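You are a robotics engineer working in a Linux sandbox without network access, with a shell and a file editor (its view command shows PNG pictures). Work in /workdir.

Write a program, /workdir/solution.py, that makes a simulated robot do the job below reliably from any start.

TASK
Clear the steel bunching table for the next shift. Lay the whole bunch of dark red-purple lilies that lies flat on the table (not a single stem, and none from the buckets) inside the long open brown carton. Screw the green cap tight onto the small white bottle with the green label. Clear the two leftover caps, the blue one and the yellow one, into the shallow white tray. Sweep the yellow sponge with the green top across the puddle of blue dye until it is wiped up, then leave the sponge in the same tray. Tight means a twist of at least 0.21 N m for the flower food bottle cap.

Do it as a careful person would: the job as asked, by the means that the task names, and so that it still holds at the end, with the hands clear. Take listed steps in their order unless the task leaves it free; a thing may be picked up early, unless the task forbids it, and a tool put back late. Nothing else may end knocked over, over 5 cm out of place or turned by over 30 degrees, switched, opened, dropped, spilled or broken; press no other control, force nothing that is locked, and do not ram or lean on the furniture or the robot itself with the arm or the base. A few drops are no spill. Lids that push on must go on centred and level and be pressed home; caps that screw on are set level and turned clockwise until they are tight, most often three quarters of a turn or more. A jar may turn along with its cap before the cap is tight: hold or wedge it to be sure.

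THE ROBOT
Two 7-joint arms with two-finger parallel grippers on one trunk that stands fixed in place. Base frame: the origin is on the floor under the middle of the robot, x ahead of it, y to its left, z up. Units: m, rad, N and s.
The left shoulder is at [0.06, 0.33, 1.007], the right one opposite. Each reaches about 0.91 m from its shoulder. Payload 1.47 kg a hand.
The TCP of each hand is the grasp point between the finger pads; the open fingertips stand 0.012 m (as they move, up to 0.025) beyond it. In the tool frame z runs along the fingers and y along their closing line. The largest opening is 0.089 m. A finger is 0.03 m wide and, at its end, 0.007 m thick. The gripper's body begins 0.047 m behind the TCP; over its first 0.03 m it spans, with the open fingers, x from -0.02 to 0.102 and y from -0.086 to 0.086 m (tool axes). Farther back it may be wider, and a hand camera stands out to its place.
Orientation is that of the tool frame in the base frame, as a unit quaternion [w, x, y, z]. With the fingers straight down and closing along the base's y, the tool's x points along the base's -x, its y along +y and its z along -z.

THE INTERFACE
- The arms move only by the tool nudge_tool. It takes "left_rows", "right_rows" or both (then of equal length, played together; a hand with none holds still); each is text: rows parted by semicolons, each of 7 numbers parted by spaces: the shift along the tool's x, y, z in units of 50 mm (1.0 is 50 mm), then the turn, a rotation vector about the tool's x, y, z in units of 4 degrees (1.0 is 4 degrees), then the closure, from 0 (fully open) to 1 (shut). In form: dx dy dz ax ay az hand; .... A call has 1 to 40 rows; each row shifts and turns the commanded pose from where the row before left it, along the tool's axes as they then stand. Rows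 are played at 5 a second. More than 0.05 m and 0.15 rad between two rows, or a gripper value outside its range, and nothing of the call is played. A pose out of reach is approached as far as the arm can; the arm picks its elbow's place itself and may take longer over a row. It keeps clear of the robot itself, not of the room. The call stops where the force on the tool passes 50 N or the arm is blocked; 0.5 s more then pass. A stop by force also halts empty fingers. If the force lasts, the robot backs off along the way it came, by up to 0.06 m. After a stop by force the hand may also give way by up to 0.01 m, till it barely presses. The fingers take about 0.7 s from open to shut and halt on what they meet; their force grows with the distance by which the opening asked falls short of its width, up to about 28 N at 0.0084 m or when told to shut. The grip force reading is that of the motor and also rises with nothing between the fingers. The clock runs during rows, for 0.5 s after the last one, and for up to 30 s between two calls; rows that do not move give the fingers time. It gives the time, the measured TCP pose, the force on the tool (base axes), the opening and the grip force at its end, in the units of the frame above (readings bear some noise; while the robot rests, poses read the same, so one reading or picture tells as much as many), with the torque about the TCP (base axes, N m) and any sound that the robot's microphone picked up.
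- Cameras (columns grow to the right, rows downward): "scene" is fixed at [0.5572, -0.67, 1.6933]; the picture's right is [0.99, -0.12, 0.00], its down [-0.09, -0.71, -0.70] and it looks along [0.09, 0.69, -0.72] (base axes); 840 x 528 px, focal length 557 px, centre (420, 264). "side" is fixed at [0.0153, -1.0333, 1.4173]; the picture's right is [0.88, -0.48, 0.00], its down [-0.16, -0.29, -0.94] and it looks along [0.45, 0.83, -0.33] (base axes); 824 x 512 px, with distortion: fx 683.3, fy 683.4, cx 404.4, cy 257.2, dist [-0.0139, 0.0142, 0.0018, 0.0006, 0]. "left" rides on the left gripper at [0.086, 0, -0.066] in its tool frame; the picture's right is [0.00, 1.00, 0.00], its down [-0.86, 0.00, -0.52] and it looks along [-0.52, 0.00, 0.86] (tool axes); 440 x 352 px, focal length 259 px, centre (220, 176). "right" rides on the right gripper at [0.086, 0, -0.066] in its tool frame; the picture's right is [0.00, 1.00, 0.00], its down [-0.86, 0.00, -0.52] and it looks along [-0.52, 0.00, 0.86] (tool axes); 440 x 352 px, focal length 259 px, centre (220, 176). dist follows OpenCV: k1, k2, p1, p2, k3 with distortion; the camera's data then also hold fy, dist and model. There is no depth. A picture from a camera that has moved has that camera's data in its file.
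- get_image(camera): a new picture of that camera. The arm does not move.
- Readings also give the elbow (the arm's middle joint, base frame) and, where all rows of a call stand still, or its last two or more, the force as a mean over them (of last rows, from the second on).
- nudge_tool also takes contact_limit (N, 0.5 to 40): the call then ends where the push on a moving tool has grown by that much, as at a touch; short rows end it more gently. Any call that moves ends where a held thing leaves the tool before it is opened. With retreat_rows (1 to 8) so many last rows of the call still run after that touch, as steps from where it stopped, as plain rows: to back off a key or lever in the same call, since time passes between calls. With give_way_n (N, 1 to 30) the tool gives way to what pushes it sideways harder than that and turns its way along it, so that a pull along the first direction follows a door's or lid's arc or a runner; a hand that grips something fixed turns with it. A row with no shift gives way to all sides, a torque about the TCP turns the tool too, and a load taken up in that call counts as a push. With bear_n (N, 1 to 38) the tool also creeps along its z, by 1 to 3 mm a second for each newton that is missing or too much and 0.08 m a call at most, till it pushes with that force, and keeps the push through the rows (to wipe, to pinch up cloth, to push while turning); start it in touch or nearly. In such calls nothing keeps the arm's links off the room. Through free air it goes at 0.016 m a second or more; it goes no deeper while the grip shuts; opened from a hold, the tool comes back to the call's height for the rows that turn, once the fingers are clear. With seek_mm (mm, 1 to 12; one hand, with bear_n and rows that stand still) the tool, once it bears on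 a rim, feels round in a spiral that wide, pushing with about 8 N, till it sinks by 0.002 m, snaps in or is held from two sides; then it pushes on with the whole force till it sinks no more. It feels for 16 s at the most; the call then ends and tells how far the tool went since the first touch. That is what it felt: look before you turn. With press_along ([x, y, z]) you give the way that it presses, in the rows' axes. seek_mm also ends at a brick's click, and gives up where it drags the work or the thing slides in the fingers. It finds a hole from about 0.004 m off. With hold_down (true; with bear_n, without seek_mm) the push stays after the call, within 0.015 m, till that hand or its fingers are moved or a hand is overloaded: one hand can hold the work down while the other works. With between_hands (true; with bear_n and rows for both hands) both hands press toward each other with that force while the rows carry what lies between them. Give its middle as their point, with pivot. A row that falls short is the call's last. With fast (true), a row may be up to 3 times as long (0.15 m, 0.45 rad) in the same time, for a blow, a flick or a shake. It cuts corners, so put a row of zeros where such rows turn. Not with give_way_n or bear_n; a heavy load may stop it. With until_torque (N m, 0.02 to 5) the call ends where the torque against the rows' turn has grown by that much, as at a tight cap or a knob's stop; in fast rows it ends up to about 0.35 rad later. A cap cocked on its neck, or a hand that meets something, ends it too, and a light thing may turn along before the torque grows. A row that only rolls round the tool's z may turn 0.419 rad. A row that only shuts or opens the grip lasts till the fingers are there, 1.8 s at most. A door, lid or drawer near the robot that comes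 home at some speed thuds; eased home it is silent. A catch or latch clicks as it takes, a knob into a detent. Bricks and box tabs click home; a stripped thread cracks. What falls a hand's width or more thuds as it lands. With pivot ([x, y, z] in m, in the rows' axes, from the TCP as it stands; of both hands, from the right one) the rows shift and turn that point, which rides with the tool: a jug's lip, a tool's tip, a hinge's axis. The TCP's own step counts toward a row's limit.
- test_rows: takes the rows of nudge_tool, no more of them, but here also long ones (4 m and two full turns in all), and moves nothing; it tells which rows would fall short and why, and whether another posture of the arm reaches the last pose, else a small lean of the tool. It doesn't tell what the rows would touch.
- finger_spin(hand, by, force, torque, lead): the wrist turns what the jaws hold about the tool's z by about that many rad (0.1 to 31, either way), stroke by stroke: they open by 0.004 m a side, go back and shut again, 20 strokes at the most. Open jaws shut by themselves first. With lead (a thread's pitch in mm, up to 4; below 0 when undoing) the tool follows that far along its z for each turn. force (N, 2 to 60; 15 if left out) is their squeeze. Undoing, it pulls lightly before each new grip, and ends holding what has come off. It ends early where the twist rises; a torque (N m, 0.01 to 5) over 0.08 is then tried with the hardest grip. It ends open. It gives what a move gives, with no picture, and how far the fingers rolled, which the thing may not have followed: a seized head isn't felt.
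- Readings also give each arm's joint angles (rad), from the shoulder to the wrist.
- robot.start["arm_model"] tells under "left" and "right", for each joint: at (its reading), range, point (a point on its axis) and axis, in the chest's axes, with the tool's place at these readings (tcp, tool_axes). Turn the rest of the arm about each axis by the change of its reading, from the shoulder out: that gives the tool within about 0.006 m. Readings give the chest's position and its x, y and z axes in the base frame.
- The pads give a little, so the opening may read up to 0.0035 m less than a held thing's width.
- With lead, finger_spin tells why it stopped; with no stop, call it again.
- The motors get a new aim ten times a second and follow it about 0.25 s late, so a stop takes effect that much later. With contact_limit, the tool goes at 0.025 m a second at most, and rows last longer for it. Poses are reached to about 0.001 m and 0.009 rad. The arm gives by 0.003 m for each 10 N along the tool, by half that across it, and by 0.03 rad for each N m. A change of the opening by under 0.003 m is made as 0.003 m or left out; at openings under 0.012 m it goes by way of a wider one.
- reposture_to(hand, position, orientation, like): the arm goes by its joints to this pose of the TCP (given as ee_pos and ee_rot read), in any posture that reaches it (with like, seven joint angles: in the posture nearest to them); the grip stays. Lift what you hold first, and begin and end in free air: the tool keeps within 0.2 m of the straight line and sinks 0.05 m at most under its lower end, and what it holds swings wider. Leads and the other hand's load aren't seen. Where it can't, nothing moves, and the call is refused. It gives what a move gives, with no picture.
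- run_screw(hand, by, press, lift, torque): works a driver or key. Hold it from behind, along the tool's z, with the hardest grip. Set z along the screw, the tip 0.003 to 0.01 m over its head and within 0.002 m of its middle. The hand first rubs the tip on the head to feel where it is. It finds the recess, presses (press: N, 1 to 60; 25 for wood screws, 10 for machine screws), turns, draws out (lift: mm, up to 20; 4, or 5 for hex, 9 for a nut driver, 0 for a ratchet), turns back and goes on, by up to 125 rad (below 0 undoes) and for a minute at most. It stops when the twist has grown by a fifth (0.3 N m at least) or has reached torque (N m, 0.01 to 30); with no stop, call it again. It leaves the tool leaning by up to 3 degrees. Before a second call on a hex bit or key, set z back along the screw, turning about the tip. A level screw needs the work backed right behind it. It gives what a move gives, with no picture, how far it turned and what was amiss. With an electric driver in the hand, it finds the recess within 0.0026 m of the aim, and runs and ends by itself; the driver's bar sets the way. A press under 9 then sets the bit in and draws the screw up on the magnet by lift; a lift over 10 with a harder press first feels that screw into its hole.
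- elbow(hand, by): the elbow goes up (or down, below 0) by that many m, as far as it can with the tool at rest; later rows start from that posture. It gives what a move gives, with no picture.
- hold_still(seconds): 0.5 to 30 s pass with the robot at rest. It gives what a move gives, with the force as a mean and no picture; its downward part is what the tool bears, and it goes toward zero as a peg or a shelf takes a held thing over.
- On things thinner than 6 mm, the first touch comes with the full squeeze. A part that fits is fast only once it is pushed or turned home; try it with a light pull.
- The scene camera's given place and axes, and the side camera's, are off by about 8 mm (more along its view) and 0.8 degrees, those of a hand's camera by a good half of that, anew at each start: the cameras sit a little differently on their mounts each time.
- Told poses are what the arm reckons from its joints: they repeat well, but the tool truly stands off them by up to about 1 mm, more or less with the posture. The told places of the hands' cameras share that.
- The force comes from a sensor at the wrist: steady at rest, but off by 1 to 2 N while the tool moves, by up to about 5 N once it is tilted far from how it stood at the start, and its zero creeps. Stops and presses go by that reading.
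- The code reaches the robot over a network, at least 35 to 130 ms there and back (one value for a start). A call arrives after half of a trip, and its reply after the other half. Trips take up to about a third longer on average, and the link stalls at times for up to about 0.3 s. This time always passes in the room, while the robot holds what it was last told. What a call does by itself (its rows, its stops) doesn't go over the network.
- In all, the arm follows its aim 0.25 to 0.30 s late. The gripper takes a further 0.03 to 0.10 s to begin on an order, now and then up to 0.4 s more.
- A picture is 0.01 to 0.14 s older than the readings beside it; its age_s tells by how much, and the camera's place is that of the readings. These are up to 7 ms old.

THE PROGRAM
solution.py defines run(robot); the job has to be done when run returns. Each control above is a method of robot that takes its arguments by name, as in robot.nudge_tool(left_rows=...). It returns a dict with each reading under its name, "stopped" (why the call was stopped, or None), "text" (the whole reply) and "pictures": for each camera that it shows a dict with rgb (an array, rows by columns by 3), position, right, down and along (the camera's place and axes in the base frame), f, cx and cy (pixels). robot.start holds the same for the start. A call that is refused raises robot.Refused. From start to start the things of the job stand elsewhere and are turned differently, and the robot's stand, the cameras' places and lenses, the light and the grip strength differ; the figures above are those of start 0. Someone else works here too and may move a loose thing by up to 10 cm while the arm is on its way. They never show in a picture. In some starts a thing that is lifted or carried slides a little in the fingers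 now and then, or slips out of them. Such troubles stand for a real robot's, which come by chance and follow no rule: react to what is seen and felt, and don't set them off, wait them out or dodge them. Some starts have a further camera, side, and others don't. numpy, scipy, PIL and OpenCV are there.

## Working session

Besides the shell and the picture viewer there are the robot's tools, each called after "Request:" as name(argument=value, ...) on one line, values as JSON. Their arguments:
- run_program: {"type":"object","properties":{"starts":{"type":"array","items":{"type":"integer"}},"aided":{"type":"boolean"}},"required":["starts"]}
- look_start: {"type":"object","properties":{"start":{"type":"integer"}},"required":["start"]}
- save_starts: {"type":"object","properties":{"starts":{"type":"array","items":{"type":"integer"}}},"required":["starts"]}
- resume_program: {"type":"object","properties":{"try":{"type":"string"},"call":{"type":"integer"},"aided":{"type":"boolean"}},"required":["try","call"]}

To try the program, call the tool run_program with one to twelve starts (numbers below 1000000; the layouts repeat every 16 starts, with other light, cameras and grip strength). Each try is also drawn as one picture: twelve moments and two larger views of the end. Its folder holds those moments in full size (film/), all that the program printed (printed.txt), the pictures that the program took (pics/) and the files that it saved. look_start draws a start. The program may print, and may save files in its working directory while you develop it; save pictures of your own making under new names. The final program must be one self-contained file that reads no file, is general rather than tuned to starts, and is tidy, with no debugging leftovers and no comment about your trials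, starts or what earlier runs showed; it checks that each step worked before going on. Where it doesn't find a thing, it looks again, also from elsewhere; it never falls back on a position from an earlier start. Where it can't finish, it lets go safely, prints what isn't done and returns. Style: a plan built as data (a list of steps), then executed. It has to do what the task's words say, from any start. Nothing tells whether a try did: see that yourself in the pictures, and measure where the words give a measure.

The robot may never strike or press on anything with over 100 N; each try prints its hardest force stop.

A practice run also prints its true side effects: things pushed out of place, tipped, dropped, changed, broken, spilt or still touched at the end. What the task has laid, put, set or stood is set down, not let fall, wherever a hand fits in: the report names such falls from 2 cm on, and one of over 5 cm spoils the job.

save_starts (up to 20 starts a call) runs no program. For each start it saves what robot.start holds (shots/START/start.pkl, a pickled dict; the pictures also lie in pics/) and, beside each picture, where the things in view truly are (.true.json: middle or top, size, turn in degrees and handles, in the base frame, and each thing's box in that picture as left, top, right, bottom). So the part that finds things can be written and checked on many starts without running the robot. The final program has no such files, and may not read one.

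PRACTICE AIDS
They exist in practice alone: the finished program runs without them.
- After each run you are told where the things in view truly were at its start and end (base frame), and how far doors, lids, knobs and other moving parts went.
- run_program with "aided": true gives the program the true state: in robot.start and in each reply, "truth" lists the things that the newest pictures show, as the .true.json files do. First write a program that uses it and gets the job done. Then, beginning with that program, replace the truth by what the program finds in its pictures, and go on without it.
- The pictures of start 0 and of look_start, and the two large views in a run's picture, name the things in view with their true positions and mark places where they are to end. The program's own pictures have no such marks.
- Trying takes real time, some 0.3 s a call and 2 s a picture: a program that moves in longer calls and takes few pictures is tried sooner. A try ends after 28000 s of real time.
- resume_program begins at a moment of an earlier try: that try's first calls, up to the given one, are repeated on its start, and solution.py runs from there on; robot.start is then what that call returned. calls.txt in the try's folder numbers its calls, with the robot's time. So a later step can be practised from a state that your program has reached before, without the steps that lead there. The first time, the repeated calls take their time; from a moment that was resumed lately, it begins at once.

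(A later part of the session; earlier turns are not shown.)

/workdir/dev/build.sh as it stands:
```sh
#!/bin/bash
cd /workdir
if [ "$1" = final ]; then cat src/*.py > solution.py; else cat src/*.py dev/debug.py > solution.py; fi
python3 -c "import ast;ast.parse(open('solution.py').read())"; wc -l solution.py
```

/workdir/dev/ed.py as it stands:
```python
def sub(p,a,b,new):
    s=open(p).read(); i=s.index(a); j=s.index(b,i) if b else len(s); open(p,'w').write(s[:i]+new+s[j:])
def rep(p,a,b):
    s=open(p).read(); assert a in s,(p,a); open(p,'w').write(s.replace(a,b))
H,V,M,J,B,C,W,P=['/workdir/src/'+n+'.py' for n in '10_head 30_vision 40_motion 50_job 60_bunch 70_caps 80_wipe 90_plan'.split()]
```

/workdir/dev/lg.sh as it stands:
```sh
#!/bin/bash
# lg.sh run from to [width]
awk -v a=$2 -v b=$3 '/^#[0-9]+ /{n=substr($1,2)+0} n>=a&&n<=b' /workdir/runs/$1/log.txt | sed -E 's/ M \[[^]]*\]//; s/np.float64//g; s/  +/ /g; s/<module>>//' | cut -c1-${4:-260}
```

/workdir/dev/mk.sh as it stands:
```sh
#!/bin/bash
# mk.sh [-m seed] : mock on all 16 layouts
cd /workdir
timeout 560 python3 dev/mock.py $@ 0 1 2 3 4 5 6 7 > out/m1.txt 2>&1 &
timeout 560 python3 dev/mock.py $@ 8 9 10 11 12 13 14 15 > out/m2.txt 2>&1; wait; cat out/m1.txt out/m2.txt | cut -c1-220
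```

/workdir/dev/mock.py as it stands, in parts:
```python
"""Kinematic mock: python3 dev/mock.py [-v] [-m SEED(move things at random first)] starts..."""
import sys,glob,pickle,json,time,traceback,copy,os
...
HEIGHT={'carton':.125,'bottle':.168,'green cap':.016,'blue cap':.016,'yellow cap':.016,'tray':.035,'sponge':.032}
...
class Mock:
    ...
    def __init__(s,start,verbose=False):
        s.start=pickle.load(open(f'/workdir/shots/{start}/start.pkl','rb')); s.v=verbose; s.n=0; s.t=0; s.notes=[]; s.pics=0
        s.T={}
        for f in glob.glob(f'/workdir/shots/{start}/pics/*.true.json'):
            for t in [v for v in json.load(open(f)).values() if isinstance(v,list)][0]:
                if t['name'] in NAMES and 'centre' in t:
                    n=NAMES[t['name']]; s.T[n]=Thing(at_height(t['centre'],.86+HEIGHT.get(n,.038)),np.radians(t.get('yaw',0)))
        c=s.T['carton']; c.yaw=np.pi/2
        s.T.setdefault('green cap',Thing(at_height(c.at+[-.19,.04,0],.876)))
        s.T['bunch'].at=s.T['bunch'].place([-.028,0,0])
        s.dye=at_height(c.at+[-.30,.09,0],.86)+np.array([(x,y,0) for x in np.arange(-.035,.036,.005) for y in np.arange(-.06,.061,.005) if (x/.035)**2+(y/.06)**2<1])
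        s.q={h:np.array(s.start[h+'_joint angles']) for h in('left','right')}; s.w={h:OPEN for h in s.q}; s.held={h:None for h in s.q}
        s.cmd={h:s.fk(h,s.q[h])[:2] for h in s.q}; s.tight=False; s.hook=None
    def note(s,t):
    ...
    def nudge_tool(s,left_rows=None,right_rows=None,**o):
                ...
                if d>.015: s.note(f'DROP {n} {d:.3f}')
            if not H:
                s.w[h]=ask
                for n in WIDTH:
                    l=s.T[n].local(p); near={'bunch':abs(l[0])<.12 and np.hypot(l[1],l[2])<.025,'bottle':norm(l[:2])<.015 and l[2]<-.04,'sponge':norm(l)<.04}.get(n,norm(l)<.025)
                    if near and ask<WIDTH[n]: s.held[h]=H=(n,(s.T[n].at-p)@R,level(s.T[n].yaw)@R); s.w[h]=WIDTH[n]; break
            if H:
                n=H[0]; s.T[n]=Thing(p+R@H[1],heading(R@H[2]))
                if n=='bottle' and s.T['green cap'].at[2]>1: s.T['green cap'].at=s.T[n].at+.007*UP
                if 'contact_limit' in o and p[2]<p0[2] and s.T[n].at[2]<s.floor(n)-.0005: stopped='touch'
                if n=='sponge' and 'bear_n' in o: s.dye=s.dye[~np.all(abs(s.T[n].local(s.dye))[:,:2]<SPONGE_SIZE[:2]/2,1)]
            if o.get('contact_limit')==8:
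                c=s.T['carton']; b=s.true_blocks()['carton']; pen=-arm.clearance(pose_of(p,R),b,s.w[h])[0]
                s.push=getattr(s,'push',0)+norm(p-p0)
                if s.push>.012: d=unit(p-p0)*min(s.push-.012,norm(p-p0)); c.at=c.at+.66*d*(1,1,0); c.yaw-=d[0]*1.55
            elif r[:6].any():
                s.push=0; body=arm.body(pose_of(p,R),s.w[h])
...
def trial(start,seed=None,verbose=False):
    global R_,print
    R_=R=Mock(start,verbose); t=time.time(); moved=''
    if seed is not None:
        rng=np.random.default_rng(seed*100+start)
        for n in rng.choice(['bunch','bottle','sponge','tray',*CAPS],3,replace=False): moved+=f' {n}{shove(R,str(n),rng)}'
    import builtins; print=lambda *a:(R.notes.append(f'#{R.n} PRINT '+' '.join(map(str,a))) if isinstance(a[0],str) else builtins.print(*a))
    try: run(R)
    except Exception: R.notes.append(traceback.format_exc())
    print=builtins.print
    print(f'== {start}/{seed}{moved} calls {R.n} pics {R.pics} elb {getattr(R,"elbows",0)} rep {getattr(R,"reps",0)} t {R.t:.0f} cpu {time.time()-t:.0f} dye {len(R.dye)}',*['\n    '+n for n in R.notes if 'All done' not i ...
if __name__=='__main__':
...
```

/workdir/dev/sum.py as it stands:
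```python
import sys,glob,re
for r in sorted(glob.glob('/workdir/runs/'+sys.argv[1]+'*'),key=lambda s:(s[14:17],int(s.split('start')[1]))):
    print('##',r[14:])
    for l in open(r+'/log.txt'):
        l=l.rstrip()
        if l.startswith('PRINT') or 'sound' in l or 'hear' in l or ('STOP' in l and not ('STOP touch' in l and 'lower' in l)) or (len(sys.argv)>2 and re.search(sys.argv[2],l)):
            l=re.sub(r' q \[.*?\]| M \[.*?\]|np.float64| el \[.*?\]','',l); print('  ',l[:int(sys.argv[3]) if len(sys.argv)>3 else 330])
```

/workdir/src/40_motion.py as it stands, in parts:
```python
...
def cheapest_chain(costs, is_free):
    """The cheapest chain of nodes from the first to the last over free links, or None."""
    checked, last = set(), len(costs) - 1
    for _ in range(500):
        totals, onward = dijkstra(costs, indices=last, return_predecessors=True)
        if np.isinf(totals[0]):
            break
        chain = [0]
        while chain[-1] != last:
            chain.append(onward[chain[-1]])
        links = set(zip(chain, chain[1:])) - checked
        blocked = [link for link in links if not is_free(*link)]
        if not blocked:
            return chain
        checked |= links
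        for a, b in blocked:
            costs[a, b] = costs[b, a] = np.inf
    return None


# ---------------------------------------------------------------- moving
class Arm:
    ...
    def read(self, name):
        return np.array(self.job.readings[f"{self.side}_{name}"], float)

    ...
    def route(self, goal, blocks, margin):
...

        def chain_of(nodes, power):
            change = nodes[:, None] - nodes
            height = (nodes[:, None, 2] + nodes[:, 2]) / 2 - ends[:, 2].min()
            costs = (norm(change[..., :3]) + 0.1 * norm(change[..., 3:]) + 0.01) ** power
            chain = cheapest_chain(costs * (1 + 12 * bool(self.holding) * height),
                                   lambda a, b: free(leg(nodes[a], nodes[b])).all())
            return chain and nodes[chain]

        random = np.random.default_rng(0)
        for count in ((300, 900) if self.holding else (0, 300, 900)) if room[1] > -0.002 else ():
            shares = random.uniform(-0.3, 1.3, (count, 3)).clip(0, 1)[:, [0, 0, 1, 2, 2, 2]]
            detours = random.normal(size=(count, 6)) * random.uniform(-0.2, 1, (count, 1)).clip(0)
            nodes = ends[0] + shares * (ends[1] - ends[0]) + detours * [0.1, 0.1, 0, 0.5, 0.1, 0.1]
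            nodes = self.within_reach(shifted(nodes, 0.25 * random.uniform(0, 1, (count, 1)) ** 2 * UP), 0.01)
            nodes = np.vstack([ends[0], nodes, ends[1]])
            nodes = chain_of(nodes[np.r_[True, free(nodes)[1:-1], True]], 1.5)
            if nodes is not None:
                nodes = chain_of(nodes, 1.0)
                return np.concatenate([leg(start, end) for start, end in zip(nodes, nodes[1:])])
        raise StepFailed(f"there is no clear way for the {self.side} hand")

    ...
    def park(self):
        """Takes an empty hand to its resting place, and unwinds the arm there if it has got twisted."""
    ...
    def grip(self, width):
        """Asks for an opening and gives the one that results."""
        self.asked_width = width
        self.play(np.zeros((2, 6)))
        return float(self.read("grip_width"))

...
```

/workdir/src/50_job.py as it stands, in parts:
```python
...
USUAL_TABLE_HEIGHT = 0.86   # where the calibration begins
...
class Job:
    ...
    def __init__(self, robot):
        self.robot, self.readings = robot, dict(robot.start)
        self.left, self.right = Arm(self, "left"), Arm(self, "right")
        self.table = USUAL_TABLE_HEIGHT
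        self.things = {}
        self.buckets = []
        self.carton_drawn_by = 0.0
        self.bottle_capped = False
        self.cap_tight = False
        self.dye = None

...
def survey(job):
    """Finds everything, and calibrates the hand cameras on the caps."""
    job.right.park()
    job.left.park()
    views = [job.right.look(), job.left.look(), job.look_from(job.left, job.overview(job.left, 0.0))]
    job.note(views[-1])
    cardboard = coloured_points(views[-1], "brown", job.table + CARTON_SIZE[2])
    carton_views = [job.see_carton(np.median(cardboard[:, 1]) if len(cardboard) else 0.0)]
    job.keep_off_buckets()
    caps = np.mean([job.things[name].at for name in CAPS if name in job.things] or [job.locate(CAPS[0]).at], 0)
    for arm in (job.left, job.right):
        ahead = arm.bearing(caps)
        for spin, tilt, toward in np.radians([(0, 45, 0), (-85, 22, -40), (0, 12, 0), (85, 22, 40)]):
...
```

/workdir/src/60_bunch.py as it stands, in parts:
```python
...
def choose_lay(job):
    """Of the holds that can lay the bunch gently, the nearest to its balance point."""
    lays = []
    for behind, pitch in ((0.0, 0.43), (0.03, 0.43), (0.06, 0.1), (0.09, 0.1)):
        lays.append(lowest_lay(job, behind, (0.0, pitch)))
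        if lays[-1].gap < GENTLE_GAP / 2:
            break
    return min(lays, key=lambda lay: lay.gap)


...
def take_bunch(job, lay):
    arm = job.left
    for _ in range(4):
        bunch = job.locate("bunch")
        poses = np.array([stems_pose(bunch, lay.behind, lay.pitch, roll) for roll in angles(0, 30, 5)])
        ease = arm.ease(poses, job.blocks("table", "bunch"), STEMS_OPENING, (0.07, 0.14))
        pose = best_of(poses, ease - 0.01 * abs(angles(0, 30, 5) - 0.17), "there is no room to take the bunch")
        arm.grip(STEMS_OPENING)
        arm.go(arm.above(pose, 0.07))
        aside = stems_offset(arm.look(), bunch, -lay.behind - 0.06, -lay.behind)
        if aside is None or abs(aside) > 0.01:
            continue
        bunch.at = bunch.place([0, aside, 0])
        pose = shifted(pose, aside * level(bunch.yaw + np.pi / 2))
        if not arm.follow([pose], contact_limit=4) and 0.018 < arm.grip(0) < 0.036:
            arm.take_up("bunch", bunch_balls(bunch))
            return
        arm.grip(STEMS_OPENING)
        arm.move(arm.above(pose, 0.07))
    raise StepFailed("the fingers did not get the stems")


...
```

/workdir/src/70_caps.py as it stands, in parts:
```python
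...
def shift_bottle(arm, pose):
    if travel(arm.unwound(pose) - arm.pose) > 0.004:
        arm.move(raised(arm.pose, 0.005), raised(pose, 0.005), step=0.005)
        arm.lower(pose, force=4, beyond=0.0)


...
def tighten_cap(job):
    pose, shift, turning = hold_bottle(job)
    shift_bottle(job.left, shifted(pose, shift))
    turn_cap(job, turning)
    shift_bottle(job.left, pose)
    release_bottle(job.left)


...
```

```bash
cd /workdir && cat > /tmp/e.py <<'EOF'
exec(open('dev/ed.py').read())
rep(M,"""        for a, b in blocked:
            costs[a, b] = costs[b, a] = np.inf
""","""        for a, b in blocked:
            costs[[a, b]] *= 1.1
            costs[:, [a, b]] *= 1.1
            costs[a, b] = costs[b, a] = np.inf
""")
rep(M,"def chain_of(nodes, power):","def chain_of(nodes, power, height_cost):")
rep(M,"""costs * (1 + 12 * bool(self.holding) * height),
""","""costs * (1 + height_cost * height),
""")
rep(M,"""        random = np.random.default_rng(0)
        for count in ((300, 900) if self.holding else (0, 300, 900)) if room[1] > -0.002 else ():
""","""        random = self.job.random
        searches = ((400, 12), (400, 12), (900, 0)) if self.holding else ((0, 0), (300, 0), (900, 0))
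        for count, height_cost in searches if room[1] > -0.002 else ():
""")
rep(M,"True]], 1.5)","True]], 1.5, height_cost)")
rep(M,"chain_of(nodes, 1.0)","chain_of(nodes, 1.0, height_cost)")
rep(J,"        self.table = USUAL_TABLE_HEIGHT\n","        self.random = np.random.default_rng(0)\n        self.table = USUAL_TABLE_HEIGHT\n")
rep(B,"0.018 < arm.grip(0) < 0.036","0.018 < arm.grip(0) < 0.04")
rep(C,"""    shift_bottle(job.left, pose)
    release""","""    job.right.park()
    shift_bottle(job.left, pose)
    release""")
K='dev/mock.py'
rep(K,"                if n=='bottle' and s.T","                s.high[n]=max(s.high.get(n,0),round(s.T[n].at[2]-.86-HEIGHT.get(n,.038),2))\n                if n=='bottle' and s.T")
rep(K,"s.tight=False; s.hook=None","s.tight=False; s.hook=None; s.high={}")
rep(K,"dye {len(R.dye)}'","dye {len(R.dye)} high {[float(v) for v in R.high.values()]}'")
EOF
python3 /tmp/e.py; dev/mk.sh; dev/lg.sh 010_start4 70 95 330 | sed -E 's/ q \[.*\] el \[[^]]*\]//'; grep -n "take_bunch>grip\|lay_bunch>move" runs/010_start*/log.txt | sed -E 's/ q \[.*//; s/.*start//' | cut -c1-250
```

```text
== 0/None calls 225 pics 39 elb 29 rep 0 t 358 cpu 7 dye 0 high [0.18, 0.19, 0.0, 0.19, 0.17, 0.05]
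== 1/None calls 224 pics 38 elb 34 rep 1 t 357 cpu 6 dye 0 high [0.19, 0.19, 0.0, 0.06, 0.06, 0.05]
== 2/None calls 233 pics 40 elb 22 rep 0 t 372 cpu 8 dye 0 high [0.23, 0.19, 0.0, 0.17, 0.2, 0.05]
== 3/None calls 221 pics 38 elb 35 rep 0 t 348 cpu 6 dye 0 high [0.18, 0.19, 0.0, 0.08, 0.06, 0.05]
== 4/None calls 253 pics 40 elb 35 rep 0 t 400 cpu 8 dye 0 high [0.18, 0.19, 0.01, 0.1, 0.11, 0.05]
== 5/None calls 217 pics 38 elb 25 rep 0 t 345 cpu 7 dye 0 high [0.18, 0.19, 0.0, 0.05, 0.2, 0.06]
== 6/None calls 221 pics 39 elb 28 rep 0 t 359 cpu 7 dye 0 high [0.18, 0.19, 0.0, 0.18, 0.17, 0.06]
== 7/None calls 199 pics 38 elb 19 rep 0 t 315 cpu 6 dye 0 high [0.18, 0.19, 0.0, 0.05, 0.05, 0.05]
== 8/None calls 218 pics 38 elb 22 rep 0 t 350 cpu 6 dye 0 high [0.18, 0.19, 0.01, 0.06, 0.06, 0.05]
== 9/None calls 217 pics 38 elb 27 rep 0 t 347 cpu 6 dye 0 high [0.18, 0.19, 0.0, 0.05, 0.06, 0.05]
== 10/None calls 227 pics 39 elb 30 rep 0 t 359 cpu 6 dye 0 high [0.2, 0.19, 0.0, 0.06, 0.06, 0.05]
== 11/None calls 345 pics 56 elb 57 rep 0 t 553 cpu 9 dye 0 high [0.23, 0.19, 0.01, 0.05, 0.07, 0.05] 
    #83 lay_bunch>move: HIT carton -0.002
== 12/None calls 221 pics 38 elb 31 rep 1 t 354 cpu 7 dye 0 high [0.18, 0.19, 0.0, 0.19, 0.08, 0.05]
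== 13/None calls 209 pics 38 elb 26 rep 0 t 324 cpu 7 dye 0 high [0.18, 0.19, 0.0, 0.2, 0.07, 0.05]
== 14/None calls 222 pics 39 elb 25 rep 0 t 355 cpu 7 dye 0 high [0.18, 0.19, 0.0, 0.07, 0.09, 0.05]
== 15/None calls 233 pics 40 elb 21 rep 0 t 376 cpu 7 dye 0 high [0.23, 0.2, 0.01, 0.07, 0.08, 0.05]
#70 LOOK left | openton [0.874, 0.007, 0.922] -86.0 
 find_carton -> Thing(at=array([0.8755, 0.0084, 0.9832]), yaw=(1.6302191705267375)) 1.2s
 choose_lay -> Lay(behind=0.0, pitch=(0.266634035373071), pose=array([ 0.8805, 0.0877, 0.9061, -1.7515, 0.588 , -0.4476]), gap=(0.0)) 0.2s
#71 t138.5 locate>look_from>go>move left n8 p [ 0.571 0.281 1.208 -0.002 0.696 0.001] sl0.196 F [0.0, 0.0, 0.1] w 0.0888 0.0 
#72 t140.8 locate>look_from>go>move left n8 p [0.439 0.464 1.219 0.002 0.664 0.001] sl0.234 F [-0.3, 0.0, -0.4] w 0.0888 0.2 
#73 LOOK left
 saw | bunch [0.5995 0.5028] -88 | yellow cap [0.7218 0.1396] 0 | blue cap [0.722 0.2396] 0
#74 t143.7 lay_bunch>take_bunch>grip left n2 p [0.44 0.464 1.219 0.002 0.664 0.003] sl0.234 F [-0.2, 0.0, -0.5] w 0.0636 0.1 
#75 t146.2 lay_bunch>take_bunch>go>move left n10 p [ 0.519 0.484 1.096 -0.775 0.423 -0.179] sl0.207 F [-0.4, 0.3, 0.4] w 0.0636 0.0 
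#76 t147.1 lay_bunch>take_bunch>go left n1 {'hand': 'left', 'by': 0.2} p [ 0.519 0.484 1.096 -0.773 0.424 -0.179] sl0.208 F [-0.4, 0.1, 0.2] w 0.0636 0.1 {'left hand out of reach, approached as far as the arm can': 'row 1'}
#77 t149.6 lay_bunch>take_bunch>go>move left n10 p [ 0.598 0.506 0.973 -1.552 0.183 -0.366] sl0.128 F [-0.2, 0.2, 1.1] w 0.0636 0.0 
#78 LOOK left
 stems_offset -> -0.0010000000000000009 0.0s
#79 t153.1 lay_bunch>take_bunch left n3 {'contact_limit': 4} p [ 0.597 0.506 0.903 -1.549 0.185 -0.364] sl0.151 F [-0.5, 0.0, 0.8] w 0.0636 0.0 
#80 t154.7 lay_bunch>take_bunch>grip left n2 p [ 0.597 0.506 0.904 -1.548 0.188 -0.352] sl0.153 F [-0.8, -0.3, 1.3] w 0.0356 25.5 
#81 t156.1 lay_bunch>move left n4 p [ 0.597 0.506 0.933 -1.549 0.189 -0.36 ] sl0.145 F [-0.4, -0.1, -2.7] w 0.0356 25.9 
#82 t158.5 lay_bunch>go left n1 {'hand': 'left', 'by': 0.2} p [ 0.597 0.506 0.933 -1.549 0.189 -0.36 ] sl0.144 F [-0.1, 0.2, -2.2] w 0.0356 25.0 {'left hand out of reach, approached as far as the arm can': 'row 1'}
#83 t161.2 lay_bunch>go>move left n11 p [ 0.617 0.345 1.009 -1.286 0.173 -0.394] sl0.148 F [-0.1, -0.1, -2.7] w 0.0356 25.9 
#84 t164.0 lay_bunch>go>move left n11 p [ 0.693 0.189 1.082 -1.046 0.124 -0.365] sl0.044 F [-0.3, 0.6, -2.0] w 0.0356 25.9 
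#85 t166.8 lay_bunch>go>move left n11 p [ 0.761 0.115 1.08 -1.376 0.281 -0.38 ] sl0.015 F [-0.6, 0.1, -2.0] w 0.0356 25.5 
#86 t169.4 lay_bunch>go>move left n10 p [ 0.859 0.094 1.032 -1.742 0.594 -0.449] sl0.009 F [-0.5, -0.3, -1.5] w 0.0356 25.6 
#87 t171.1 lay_bunch>move left n5 p [ 0.872 0.089 0.966 -1.747 0.585 -0.447] sl0.007 F [0.6, 0.3, -1.1] w 0.0353 25.8 
#88 t173.9 lay_bunch>lower left n2 {'contact_limit': 4.0} p [ 0.88 0.088 0.91 -1.758 0.587 -0.449] sl0.006 F [-0.2, 0.1, -2.0] w 0.0353 24.9 
#89 t175.4 lay_bunch>lower left n9 {'contact_limit': 2.5} p [ 0.88 0.087 0.91 -1.758 0.587 -0.449] sl0.005 F [0.1, -0.2, -0.5] w 0.0353 25.5 STOP touch {'stopped in row 5 (left hand)': "the force on the tool changed by as much as was asked; the commanded pose now lies
#90 t176.6 lay_bunch>let_go>grip left n2 p [ 0.88 0.088 0.91 -1.758 0.586 -0.447] sl0.005 F [-1.0, 0.2, 0.6] w 0.0417 0.3 
#91 t179.3 lay_bunch>move left n11 p [ 0.858 0.104 1.038 -1.758 0.585 -0.449] sl0.009 F [-0.4, -0.1, 0.1] w 0.0417 0.1 
#92 t180.7 lay_bunch>grip left n2 p [ 0.858 0.104 1.039 -1.758 0.587 -0.449] sl0.009 F [-0.3, -0.1, 0.4] w 0.0885 0.1 
#93 t183.2 see_carton>look_from>go>move left n10 p [ 0.78 0.106 1.118 -0.877 0.659 -0.228] sl0.056 F [0.2, -0.1, 0.0] w 0.0885 0.1 
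#94 t185.8 see_carton>look_from>go>move left n10 p [0.7 0.108 1.198 0.002 0.73 0.003] sl0.080 F [-0.3, 0.2, -0.6] w 0.0885 0.1 
#95 LOOK left | alstnch [0.875, 0.055, 0.907] -98.0 30 | openton [0.873, 0.007, 0.922] -86.0 
 find_carton -> Thing(at=array([0.875 , 0.0081, 0.9832]), yaw=(1.6264032742783365)) 1.2s
===== lay the lilies in the carton True 185.8
===== leave the carton where it stood
0/log.txt:85:#62 t121.7 lay_bunch>take_bunch>grip left n2  p [0.44  0.465 1.218 0.002 0.664 0.001] sl0.235 F [-0.5, 0.8, -0.4] M [-0.1, -0.1, -0.09] w 0.064 0.0
0/log.txt:92:#68 t132.9 lay_bunch>take_bunch>grip left n2  p [ 0.546  0.507  0.903 -1.546  0.183 -0.293] sl0.201 F [-0.6, -0.4, 1.1] M [-0.07, -0.07, -0.03] w 0.0337 27.6
0/log.txt:93:#69 t134.3 lay_bunch>move left n4  p [ 0.546  0.508  0.934 -1.548  0.181 -0.292] sl0.190 F [-0.1, 0.5, -3.0] M [-0.02, -0.01, -0.02] w 0.0337 28.2
0/log.txt:97:#73 t146.9 lay_bunch>move left n5  p [ 0.863  0.072  0.965 -1.795  0.559 -0.413] sl0.007 F [0.0, 0.8, -3.5] M [-0.06, -0.05, -0.07] w 0.0326 28.0
0/log.txt:101:#77 t155.8 lay_bunch>move left n11  p [ 0.844  0.087  1.037 -1.788  0.565 -0.413] sl0.013 F [-0.3, 1.0, -0.5] M [-0.13, -0.07, -0.08] w 0.0414 0.1
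11/log.txt:99:#72 t148.6 lay_bunch>take_bunch>grip left n2  p [ 0.44   0.359  1.219 -0.     0.662 -0.002] sl0.251 F [0.6, -0.4, 0.0] M [0.02, 0.04, 0.06] w 0.0637 0.0
11/log.txt:105:#77 t158.8 lay_bunch>take_bunch>grip left n2  p [ 0.594  0.494  0.896 -1.535  0.182 -0.193] sl0.176 F [0.0, -0.1, 0.3] M [0.09, 0.01, -0.06] w 0.0276 27.9
11/log.txt:106:#78 t160.2 lay_bunch>move left n4  p [ 0.594  0.495  0.926 -1.534  0.179 -0.192] sl0.167 F [0.4, -0.6, -2.7] M [0.32, 0.05, -0.01] w 0.0276 28.0
11/log.txt:110:#82 t172.9 lay_bunch>move left n5  p [ 0.874  0.079  0.964 -1.682  0.659 -0.268] sl0.009 F [0.6, 0.2, -2.9] M [0.15, -0.03, 0.19] w 0.0276 27.9
11/log.txt:114:#86 t182.7 lay_bunch>move left n11  p [ 0.86   0.086  1.031 -1.682  0.655 -0.27 ] sl0.010 F [0.5, -0.3, -0.7] M [-0.01, -0.04, 0.03] w 0.0416 0.1
12/log.txt:85:#62 t124.7 lay_bunch>take_bunch>grip left n2  p [ 0.44   0.413  1.22  -0.     0.666  0.002] sl0.245 F [0.6, 0.1, -0.1] M [-0.01, 0.06, -0.01] w 0.064 0.0
12/log.txt:91:#67 t135.2 lay_bunch>take_bunch>grip left n2  p [ 0.546  0.456  0.905 -1.549  0.181 -0.377] sl0.215 F [0.1, 0.0, 0.4] M [-0.01, 0.02, -0.03] w 0.0352 25.9
12/log.txt:92:#68 t136.7 lay_bunch>move left n4  p [ 0.546  0.456  0.935 -1.546  0.18  -0.375] sl0.205 F [0.3, 0.4, -2.8] M [0.0, 0.04, -0.03] w 0.0352 25.8
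12/log.txt:96:#72 t150.0 lay_bunch>move left n5  p [ 0.85   0.031  0.968 -1.815  0.535 -0.496] sl0.007 F [1.0, 0.6, -2.0] M [-0.13, 0.12, 0.11] w 0.0352 25.1
12/log.txt:100:#76 t159.2 lay_bunch>move left n11  p [ 0.839  0.047  1.039 -1.819  0.551 -0.494] sl0.009 F [0.4, 0.0, -0.2] M [0.0, 0.03, -0.03] w 0.0422 0.1
4/log.txt:101:#74 t143.7 lay_bunch>take_bunch>grip left n2  p [0.44  0.464 1.219 0.002 0.664 0.003] sl0.234 F [-0.2, 0.0, -0.5] M [-0.01, -0.06, -0.02] w 0.0636 0.1
4/log.txt:108:#80 t154.7 lay_bunch>take_bunch>grip left n2  p [ 0.597  0.506  0.904 -1.548  0.188 -0.352] sl0.153 F [-0.8, -0.3, 1.3] M [0.05, -0.01, 0.01] w 0.0356 25.5
4/log.txt:109:#81 t156.1 lay_bunch>move left n4  p [ 0.597  0.506  0.933 -1.549  0.189 -0.36 ] sl0.145 F [-0.4, -0.1, -2.7] M [0.04, -0.04, -0.01] w 0.0356 25.9
4/log.txt:115:#87 t171.1 lay_bunch>move left n5  p [ 0.872  0.089  0.966 -1.747  0.585 -0.447] sl0.007 F [0.6, 0.3, -1.1] M [-0.2, 0.15, 0.22] w 0.0353 25.8
4/log.txt:119:#91 t179.3 lay_bunch>move left n11  p [ 0.858  0.104  1.038 -1.758  0.585 -0.449] sl0.009 F [-0.4, -0.1, 0.1] M [0.02, -0.02, 0.02] w 0.0417 0.1
```

```bash
cd /workdir && python3 - <<'EOF'
exec(open('dev/ed.py').read())
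rep(B,"((0.0, 0.43), (0.03, 0.43),","((0.015, 0.43), (0.035, 0.4),")
EOF
python3 dev/mock.py 0 4 11 && dev/build.sh
```

```text
== 0/None calls 225 pics 39 elb 29 rep 0 t 358 cpu 7 dye 0 high [0.18, 0.19, 0.0, 0.19, 0.17, 0.05]
== 4/None calls 247 pics 40 elb 29 rep 0 t 396 cpu 8 dye 0 high [0.18, 0.19, 0.01, 0.1, 0.11, 0.05]
== 11/None calls 345 pics 56 elb 57 rep 0 t 553 cpu 9 dye 0 high [0.23, 0.19, 0.01, 0.05, 0.07, 0.05] 
    #83 lay_bunch>move: HIT carton -0.002
1605 solution.py
```

Request:
run_program(starts=[1,2,3,5,6,7,8,9,10,13,14,15], aided=true)

```text
start 1: the program ran to its end; ended at 477 s after 230 calls; force stops 0; side effects: none; picture: runs/011_start1/film.png
truly, at the start (base frame, m): alstroemeria bunch middle [0.549, 0.423, 0.9], turned -88.0 degrees; open bouquet carton middle [0.85, -0.05, 0.922], turned -90.0 degrees; flower food bottle middle [0.672, -0.165, 0.944], turned 165.0 degrees; blue dye bottle cap middle [0.67, 0.19, 0.868], turned -90.0 degrees; ornament tray middle [0.58, -0.31, 0.877], turned 0.0 degrees; buffer bottle cap middle [0.67, 0.09, 0.868], turned -90.0 degrees; sponge middle [0.528, -0.156, 0.876]
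truly, at the end (base frame, m): alstroemeria bunch middle [0.846, -0.009, 0.904], turned -101.0 degrees; open bouquet carton middle [0.85, -0.05, 0.922], turned -90.0 degrees; flower food bottle middle [0.671, -0.165, 0.944], turned 166.0 degrees; blue dye bottle cap middle [0.647, -0.341, 0.872], turned -140.0 degrees; ornament tray middle [0.58, -0.31, 0.877], turned 0.0 degrees; buffer bottle cap middle [0.646, -0.275, 0.872], turned -124.0 degrees; sponge middle [0.56, -0.308, 0.88]; daisy bunch middle [0.72, -0.499, 1.137], turned 135.0 degrees; chrysanthemum bunch middle [0.721, 0.392, 1.137], turned -135.0 degrees; chrysanthemum bunch middle [0.721, 0.551, 1.137], turned 135.0 degrees; daisy bunch middle [0.72, -0.659, 1.137], turned -135.0 degrees; flower food bottle cap middle [0.671, -0.165, 1.024], turned -25.0 degrees
To put the blue cap in the tray: the right hand did not get there: stopped in row 12 (right hand): the held thing left the tool; the commanded pose is now the measured one
All done.

start 2: the program ran to its end; ended at 481 s after 238 calls; force stops 0; side effects: none; picture: runs/011_start2/film.png
truly, at the start (base frame, m): alstroemeria bunch middle [0.599, 0.423, 0.9], turned -88.0 degrees; open bouquet carton middle [0.9, -0.05, 0.922], turned -90.0 degrees; flower food bottle middle [0.67, -0.124, 0.944], turned 18.0 degrees; blue dye bottle cap middle [0.72, 0.19, 0.868], turned -90.0 degrees; ornament tray middle [0.63, -0.31, 0.877], turned 0.0 degrees; buffer bottle cap middle [0.72, 0.09, 0.868], turned -90.0 degrees; sponge middle [0.544, -0.081, 0.876]
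truly, at the end (base frame, m): alstroemeria bunch middle [0.894, 0.006, 0.904], turned -99.0 degrees; open bouquet carton middle [0.903, -0.043, 0.922], turned -90.0 degrees; flower food bottle middle [0.67, -0.124, 0.944], turned 19.0 degrees; blue dye bottle cap middle [0.697, -0.345, 0.872], turned -140.0 degrees; ornament tray middle [0.63, -0.31, 0.877], turned 0.0 degrees; buffer bottle cap middle [0.695, -0.277, 0.872], turned -123.0 degrees; sponge middle [0.608, -0.309, 0.88]; chrysanthemum bunch middle [0.771, 0.392, 1.137], turned -135.0 degrees; daisy bunch middle [0.77, -0.499, 1.137], turned 135.0 degrees; chrysanthemum bunch middle [0.771, 0.551, 1.137], turned 135.0 degrees; daisy bunch middle [0.77, -0.659, 1.137], turned -135.0 degrees
All done.

start 3: the program ran to its end; ended at 434 s after 214 calls; force stops 0; side effects: none; picture: runs/011_start3/film.png
truly, at the start (base frame, m): alstroemeria bunch middle [0.549, 0.423, 0.9], turned -88.0 degrees; open bouquet carton middle [0.85, -0.05, 0.922], turned -90.0 degrees; flower food bottle middle [0.68, -0.156, 0.944], turned 15.0 degrees; blue dye bottle cap middle [0.67, 0.19, 0.868], turned -90.0 degrees; ornament tray middle [0.58, -0.31, 0.877], turned 0.0 degrees; buffer bottle cap middle [0.67, 0.09, 0.868], turned -90.0 degrees; sponge middle [0.546, -0.165, 0.876]
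truly, at the end (base frame, m): alstroemeria bunch middle [0.85, -0.003, 0.907], turned -101.0 degrees; open bouquet carton middle [0.85, -0.05, 0.922], turned -90.0 degrees; flower food bottle middle [0.678, -0.154, 0.944], turned 17.0 degrees; blue dye bottle cap middle [0.642, -0.339, 0.872], turned -141.0 degrees; ornament tray middle [0.58, -0.309, 0.877], turned 0.0 degrees; buffer bottle cap middle [0.641, -0.271, 0.872], turned -133.0 degrees; sponge middle [0.546, -0.306, 0.88]; daisy bunch middle [0.72, -0.499, 1.137], turned 135.0 degrees; chrysanthemum bunch middle [0.721, 0.392, 1.137], turned -135.0 degrees; chrysanthemum bunch middle [0.721, 0.551, 1.137], turned 135.0 degrees; daisy bunch middle [0.72, -0.659, 1.137], turned -135.0 degrees; flower food bottle cap middle [0.678, -0.154, 1.024], turned -22.0 degrees
All done.

start 5: the program ran to its end; ended at 491 s after 242 calls; force stops 0; side effects: none; picture: runs/011_start5/film.png
truly, at the start (base frame, m): alstroemeria bunch middle [0.549, 0.423, 0.9], turned -88.0 degrees; open bouquet carton middle [0.85, -0.05, 0.922], turned -90.0 degrees; flower food bottle middle [0.636, -0.095, 0.944], turned 13.0 degrees; blue dye bottle cap middle [0.67, 0.19, 0.868], turned -90.0 degrees; ornament tray middle [0.58, -0.31, 0.877], turned 0.0 degrees; buffer bottle cap middle [0.67, 0.09, 0.868], turned -90.0 degrees; sponge middle [0.507, -0.069, 0.876]
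truly, at the end (base frame, m): alstroemeria bunch middle [0.847, -0.008, 0.904], turned -101.0 degrees; open bouquet carton middle [0.85, -0.05, 0.922], turned -90.0 degrees; flower food bottle middle [0.637, -0.096, 0.944], turned 18.0 degrees; blue dye bottle cap middle [0.645, -0.277, 0.872], turned -116.0 degrees; ornament tray middle [0.58, -0.31, 0.877], turned 0.0 degrees; buffer bottle cap middle [0.648, -0.344, 0.872], turned -89.0 degrees; sponge middle [0.555, -0.309, 0.88]; daisy bunch middle [0.72, -0.499, 1.137], turned 135.0 degrees; chrysanthemum bunch middle [0.721, 0.392, 1.137], turned -135.0 degrees; chrysanthemum bunch middle [0.721, 0.551, 1.137], turned 135.0 degrees; daisy bunch middle [0.72, -0.659, 1.137], turned -135.0 degrees
To put the yellow cap in the tray: the right hand did not get there: stopped in row 9 (right hand): the held thing left the tool; the commanded pose is now the measured one
All done.

start 6: the program ran to its end; ended at 461 s after 217 calls; force stops 0; side effects: none; picture: runs/011_start6/film.png
truly, at the start (base frame, m): alstroemeria bunch middle [0.549, 0.423, 0.9], turned -88.0 degrees; open bouquet carton middle [0.85, -0.05, 0.922], turned -90.0 degrees; flower food bottle middle [0.609, -0.099, 0.944], turned 83.0 degrees; blue dye bottle cap middle [0.67, 0.19, 0.868], turned -90.0 degrees; ornament tray middle [0.589, -0.252, 0.877], turned 1.0 degrees; buffer bottle cap middle [0.67, 0.09, 0.868], turned -90.0 degrees; sponge middle [0.52, -0.11, 0.876]
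truly, at the end (base frame, m): alstroemeria bunch middle [0.847, -0.006, 0.904], turned -101.0 degrees; open bouquet carton middle [0.85, -0.05, 0.922], turned -90.0 degrees; flower food bottle middle [0.608, -0.099, 0.944], turned 77.0 degrees; blue dye bottle cap middle [0.657, -0.218, 0.872], turned -119.0 degrees; ornament tray middle [0.589, -0.252, 0.877], turned 1.0 degrees; buffer bottle cap middle [0.653, -0.283, 0.872], turned -143.0 degrees; sponge middle [0.564, -0.25, 0.88]; daisy bunch middle [0.72, -0.499, 1.137], turned 135.0 degrees; chrysanthemum bunch middle [0.721, 0.392, 1.137], turned -135.0 degrees; chrysanthemum bunch middle [0.721, 0.551, 1.137], turned 135.0 degrees; daisy bunch middle [0.72, -0.659, 1.137], turned -135.0 degrees; flower food bottle cap middle [0.608, -0.099, 1.024], turned 20.0 degrees
All done.

start 7: the program ran to its end; ended at 428 s after 210 calls; force stops 0; side effects: none; picture: runs/011_start7/film.png
truly, at the start (base frame, m): alstroemeria bunch middle [0.549, 0.473, 0.9], turned -88.0 degrees; open bouquet carton middle [0.85, 0.0, 0.922], turned -90.0 degrees; flower food bottle middle [0.626, -0.059, 0.944], turned -6.0 degrees; blue dye bottle cap middle [0.67, 0.24, 0.868], turned -90.0 degrees; ornament tray middle [0.566, -0.241, 0.877], turned -1.0 degrees; buffer bottle cap middle [0.67, 0.14, 0.868], turned -90.0 degrees; sponge middle [0.51, -0.067, 0.876]
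truly, at the end (base frame, m): alstroemeria bunch middle [0.856, 0.036, 0.904], turned -94.0 degrees; open bouquet carton middle [0.85, 0.0, 0.922], turned -90.0 degrees; flower food bottle middle [0.625, -0.06, 0.944], turned -10.0 degrees; blue dye bottle cap middle [0.632, -0.275, 0.872], turned -116.0 degrees; ornament tray middle [0.566, -0.241, 0.877], turned -1.0 degrees; buffer bottle cap middle [0.631, -0.205, 0.872], turned -69.0 degrees; sponge middle [0.544, -0.236, 0.88]; chrysanthemum bunch middle [0.721, 0.442, 1.137], turned -135.0 degrees; daisy bunch middle [0.72, -0.449, 1.137], turned 135.0 degrees; chrysanthemum bunch middle [0.721, 0.601, 1.137], turned 135.0 degrees; daisy bunch middle [0.72, -0.609, 1.137], turned -135.0 degrees
All done.

start 8: the program ran to its end; ended at 452 s after 218 calls; force stops 0; side effects: none; picture: runs/011_start8/film.png
truly, at the start (base frame, m): alstroemeria bunch middle [0.549, 0.423, 0.9], turned -88.0 degrees; open bouquet carton middle [0.85, -0.05, 0.922], turned -90.0 degrees; flower food bottle middle [0.679, -0.132, 0.944], turned -87.0 degrees; blue dye bottle cap middle [0.67, 0.19, 0.868], turned -90.0 degrees; ornament tray middle [0.58, -0.31, 0.877], turned 0.0 degrees; buffer bottle cap middle [0.67, 0.09, 0.868], turned -90.0 degrees; sponge middle [0.507, -0.136, 0.876]
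truly, at the end (base frame, m): alstroemeria bunch middle [0.848, -0.008, 0.907], turned -101.0 degrees; open bouquet carton middle [0.85, -0.05, 0.922], turned -90.0 degrees; flower food bottle middle [0.678, -0.13, 0.944], turned -87.0 degrees; blue dye bottle cap middle [0.644, -0.343, 0.872], turned -142.0 degrees; ornament tray middle [0.58, -0.31, 0.877], turned 0.0 degrees; buffer bottle cap middle [0.643, -0.274, 0.872], turned -134.0 degrees; sponge middle [0.546, -0.309, 0.88]; daisy bunch middle [0.72, -0.499, 1.137], turned 135.0 degrees; chrysanthemum bunch middle [0.72, 0.392, 1.137], turned -135.0 degrees; chrysanthemum bunch middle [0.72, 0.551, 1.137], turned 135.0 degrees; daisy bunch middle [0.72, -0.658, 1.137], turned -135.0 degrees
All done.

start 9: the program ran to its end; ended at 432 s after 213 calls; force stops 0; side effects: none; picture: runs/011_start9/film.png
truly, at the start (base frame, m): alstroemeria bunch middle [0.549, 0.423, 0.9], turned -88.0 degrees; open bouquet carton middle [0.85, -0.05, 0.922], turned -90.0 degrees; flower food bottle middle [0.64, -0.093, 0.944], turned -84.0 degrees; blue dye bottle cap middle [0.67, 0.19, 0.868], turned -90.0 degrees; ornament tray middle [0.58, -0.31, 0.877], turned 0.0 degrees; buffer bottle cap middle [0.67, 0.09, 0.868], turned -90.0 degrees; sponge middle [0.527, -0.132, 0.876]
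truly, at the end (base frame, m): alstroemeria bunch middle [0.847, -0.004, 0.904], turned -101.0 degrees; open bouquet carton middle [0.85, -0.05, 0.922], turned -90.0 degrees; flower food bottle middle [0.64, -0.093, 0.944], turned -88.0 degrees; blue dye bottle cap middle [0.646, -0.345, 0.872], turned -142.0 degrees; ornament tray middle [0.58, -0.31, 0.877], turned 0.0 degrees; buffer bottle cap middle [0.646, -0.274, 0.872], turned -133.0 degrees; sponge middle [0.56, -0.311, 0.88]; daisy bunch middle [0.72, -0.499, 1.137], turned 135.0 degrees; chrysanthemum bunch middle [0.721, 0.392, 1.137], turned -135.0 degrees; chrysanthemum bunch middle [0.721, 0.551, 1.137], turned 135.0 degrees; daisy bunch middle [0.72, -0.659, 1.137], turned -135.0 degrees
All done.

start 10: the program ran to its end; ended at 437 s after 216 calls; force stops 0; side effects: none; picture: runs/011_start10/film.png
truly, at the start (base frame, m): alstroemeria bunch middle [0.549, 0.473, 0.9], turned -88.0 degrees; open bouquet carton middle [0.85, 0.0, 0.922], turned -90.0 degrees; flower food bottle middle [0.628, -0.115, 0.944], turned -85.0 degrees; blue dye bottle cap middle [0.67, 0.24, 0.868], turned -90.0 degrees; ornament tray middle [0.58, -0.26, 0.877], turned 0.0 degrees; buffer bottle cap middle [0.67, 0.14, 0.868], turned -90.0 degrees; sponge middle [0.502, -0.057, 0.876]
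truly, at the end (base frame, m): alstroemeria bunch middle [0.856, 0.035, 0.904], turned -92.0 degrees; open bouquet carton middle [0.85, 0.0, 0.922], turned -90.0 degrees; flower food bottle middle [0.627, -0.114, 0.944], turned -83.0 degrees; blue dye bottle cap middle [0.647, -0.225, 0.872], turned -123.0 degrees; ornament tray middle [0.58, -0.26, 0.877], turned 0.0 degrees; buffer bottle cap middle [0.647, -0.291, 0.872], turned -144.0 degrees; sponge middle [0.561, -0.258, 0.88]; daisy bunch middle [0.72, -0.449, 1.137], turned 135.0 degrees; chrysanthemum bunch middle [0.72, 0.442, 1.137], turned -135.0 degrees; chrysanthemum bunch middle [0.72, 0.601, 1.137], turned 135.0 degrees; flower food bottle cap middle [0.627, -0.114, 1.024], turned -18.0 degrees
All done.

start 13: the program ran to its end; ended at 417 s after 206 calls; force stops 0; side effects: none; picture: runs/011_start13/film.png
truly, at the start (base frame, m): alstroemeria bunch middle [0.549, 0.473, 0.9], turned -88.0 degrees; open bouquet carton middle [0.85, 0.0, 0.922], turned -90.0 degrees; flower food bottle middle [0.634, -0.067, 0.944], turned 40.0 degrees; blue dye bottle cap middle [0.67, 0.24, 0.868], turned -90.0 degrees; ornament tray middle [0.611, -0.225, 0.877], turned -1.0 degrees; buffer bottle cap middle [0.67, 0.14, 0.868], turned -90.0 degrees; sponge middle [0.491, -0.055, 0.876]
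truly, at the end (base frame, m): alstroemeria bunch middle [0.858, 0.043, 0.904], turned -104.0 degrees; open bouquet carton middle [0.85, 0.0, 0.922], turned -90.0 degrees; flower food bottle middle [0.634, -0.067, 0.944], turned 40.0 degrees; blue dye bottle cap middle [0.677, -0.259, 0.872], turned -115.0 degrees; ornament tray middle [0.611, -0.225, 0.877], turned -1.0 degrees; buffer bottle cap middle [0.676, -0.19, 0.872], turned -62.0 degrees; sponge middle [0.586, -0.225, 0.88]; daisy bunch middle [0.72, -0.449, 1.137], turned 135.0 degrees; chrysanthemum bunch middle [0.721, 0.442, 1.137], turned -135.0 degrees; chrysanthemum bunch middle [0.721, 0.601, 1.137], turned 135.0 degrees
All done.

start 14: the program ran to its end; ended at 442 s after 210 calls; force stops 0; side effects: none; picture: runs/011_start14/film.png
truly, at the start (base frame, m): alstroemeria bunch middle [0.549, 0.423, 0.9], turned -88.0 degrees; open bouquet carton middle [0.85, -0.05, 0.922], turned -90.0 degrees; flower food bottle middle [0.617, -0.089, 0.944], turned 111.0 degrees; blue dye bottle cap middle [0.67, 0.19, 0.868], turned -90.0 degrees; ornament tray middle [0.551, -0.275, 0.877], turned 3.0 degrees; buffer bottle cap middle [0.67, 0.09, 0.868], turned -90.0 degrees; sponge middle [0.498, -0.1, 0.876]; chrysanthemum bunch middle [0.721, 0.392, 1.137], turned -135.0 degrees
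truly, at the end (base frame, m): alstroemeria bunch middle [0.849, -0.007, 0.906], turned -101.0 degrees; open bouquet carton middle [0.85, -0.05, 0.922], turned -90.0 degrees; flower food bottle middle [0.616, -0.086, 0.944], turned 108.0 degrees; blue dye bottle cap middle [0.619, -0.301, 0.872], turned -138.0 degrees; ornament tray middle [0.551, -0.274, 0.877], turned 3.0 degrees; buffer bottle cap middle [0.613, -0.232, 0.872], turned -129.0 degrees; sponge middle [0.529, -0.269, 0.88]; daisy bunch middle [0.72, -0.499, 1.137], turned 135.0 degrees; chrysanthemum bunch middle [0.721, 0.392, 1.137], turned -135.0 degrees; chrysanthemum bunch middle [0.721, 0.551, 1.137], turned 135.0 degrees; daisy bunch middle [0.72, -0.659, 1.137], turned -135.0 degrees
All done.

start 15: the program ran to its end; ended at 497 s after 236 calls; force stops 0; side effects: none; picture: runs/011_start15/film.png
truly, at the start (base frame, m): alstroemeria bunch middle [0.599, 0.423, 0.9], turned -88.0 degrees; open bouquet carton middle [0.9, -0.05, 0.922], turned -90.0 degrees; flower food bottle middle [0.687, -0.168, 0.944], turned 75.0 degrees; blue dye bottle cap middle [0.72, 0.19, 0.868], turned -90.0 degrees; ornament tray middle [0.63, -0.31, 0.877], turned 0.0 degrees; buffer bottle cap middle [0.72, 0.09, 0.868], turned -90.0 degrees; sponge middle [0.539, -0.17, 0.876]
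truly, at the end (base frame, m): alstroemeria bunch middle [0.894, 0.007, 0.904], turned -100.0 degrees; open bouquet carton middle [0.902, -0.043, 0.922], turned -90.0 degrees; flower food bottle middle [0.686, -0.165, 0.944], turned 76.0 degrees; blue dye bottle cap middle [0.696, -0.275, 0.872], turned -113.0 degrees; ornament tray middle [0.63, -0.31, 0.877], turned 0.0 degrees; buffer bottle cap middle [0.696, -0.345, 0.872], turned -148.0 degrees; sponge middle [0.608, -0.309, 0.88]; daisy bunch middle [0.77, -0.499, 1.137], turned 135.0 degrees; chrysanthemum bunch middle [0.771, 0.392, 1.137], turned -135.0 degrees; chrysanthemum bunch middle [0.771, 0.551, 1.137], turned 135.0 degrees; daisy bunch middle [0.77, -0.659, 1.137], turned -135.0 degrees; flower food bottle cap middle [0.686, -0.165, 1.024], turned -22.0 degrees
All done.
```

```bash
cd /workdir && mkdir -p bak && cp -r src bak/src_011; python3 dev/sum.py 011 'xxxx' 250 | sed -E 's/<module>>//; s/\{.hand.: .right., .by.: 6.3.*STOP the twist/twist/' | cut -c1-260
```

```text
## 011_start1
   #111 t240.2 tighten_cap>turn_cap right n1 twist at the wrist rose to the tor
   #138 t296.7 clear_cap>put_in_tray>go>move right n12  p [0.621 0.01  0.912 0.732 0.439 0.373] sl0.184 F [0.3, -0.5, 0.3] w 0.0323 0.0 STOP stopped in row 12 (right hand): the held thing left the tool; the commanded pose is now the measured one {'stopp
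   PRINT To put the blue cap in the tray: the right hand did not get there: stopped in row 12 (right hand): the held thing left the tool; the commanded pose is now the measured one
   PRINT All done.
## 011_start2
   #128 t271.1 tighten_cap>turn_cap right n1 twist at the wrist rose to the torqu
   PRINT All done.
## 011_start3
   #118 t243.8 tighten_cap>turn_cap right n1 twist at the wrist rose to the torque
   PRINT All done.
## 011_start5
   #116 t243.1 tighten_cap>turn_cap right n1 twist at the wrist rose to the torq
   #167 t349.2 clear_cap>put_in_tray>go>move right n12  p [0.586 0.018 0.947 0.331 0.54  0.162] sl0.195 F [-1.0, 0.2, -0.5] w 0.032 0.0 STOP stopped in row 9 (right hand): the held thing left the tool; the commanded pose is now the measured one {'stoppe
   PRINT To put the yellow cap in the tray: the right hand did not get there: stopped in row 9 (right hand): the held thing left the tool; the commanded pose is now the measured one
   PRINT All done.
## 011_start6
   #102 t227.8 tighten_cap>turn_cap right n1 twist at the wrist rose to the torque
   PRINT All done.
## 011_start7
   #112 t242.3 tighten_cap>turn_cap right n1 twist at the wrist rose to the torq
   PRINT All done.
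## 011_start8
   #115 t247.9 tighten_cap>turn_cap right n1 twist at the wrist rose to the torq
   PRINT All done.
## 011_start9
   #107 t224.1 tighten_cap>turn_cap right n1 twist at the wrist rose to the torq
   PRINT All done.
## 011_start10
   #112 t233.7 tighten_cap>turn_cap right n1 twist at the wrist rose to the torq
   PRINT All done.
## 011_start13
   #112 t237.7 tighten_cap>turn_cap right n1 twist at the wrist rose to the torque
   PRINT All done.
## 011_start14
   #108 t243.1 tighten_cap>turn_cap right n1 twist at the wrist rose to the torqu
   PRINT All done.
## 011_start15
   #133 t287.4 tighten_cap>turn_cap right n1 twist at the wrist rose to the tor
   PRINT All done.
```

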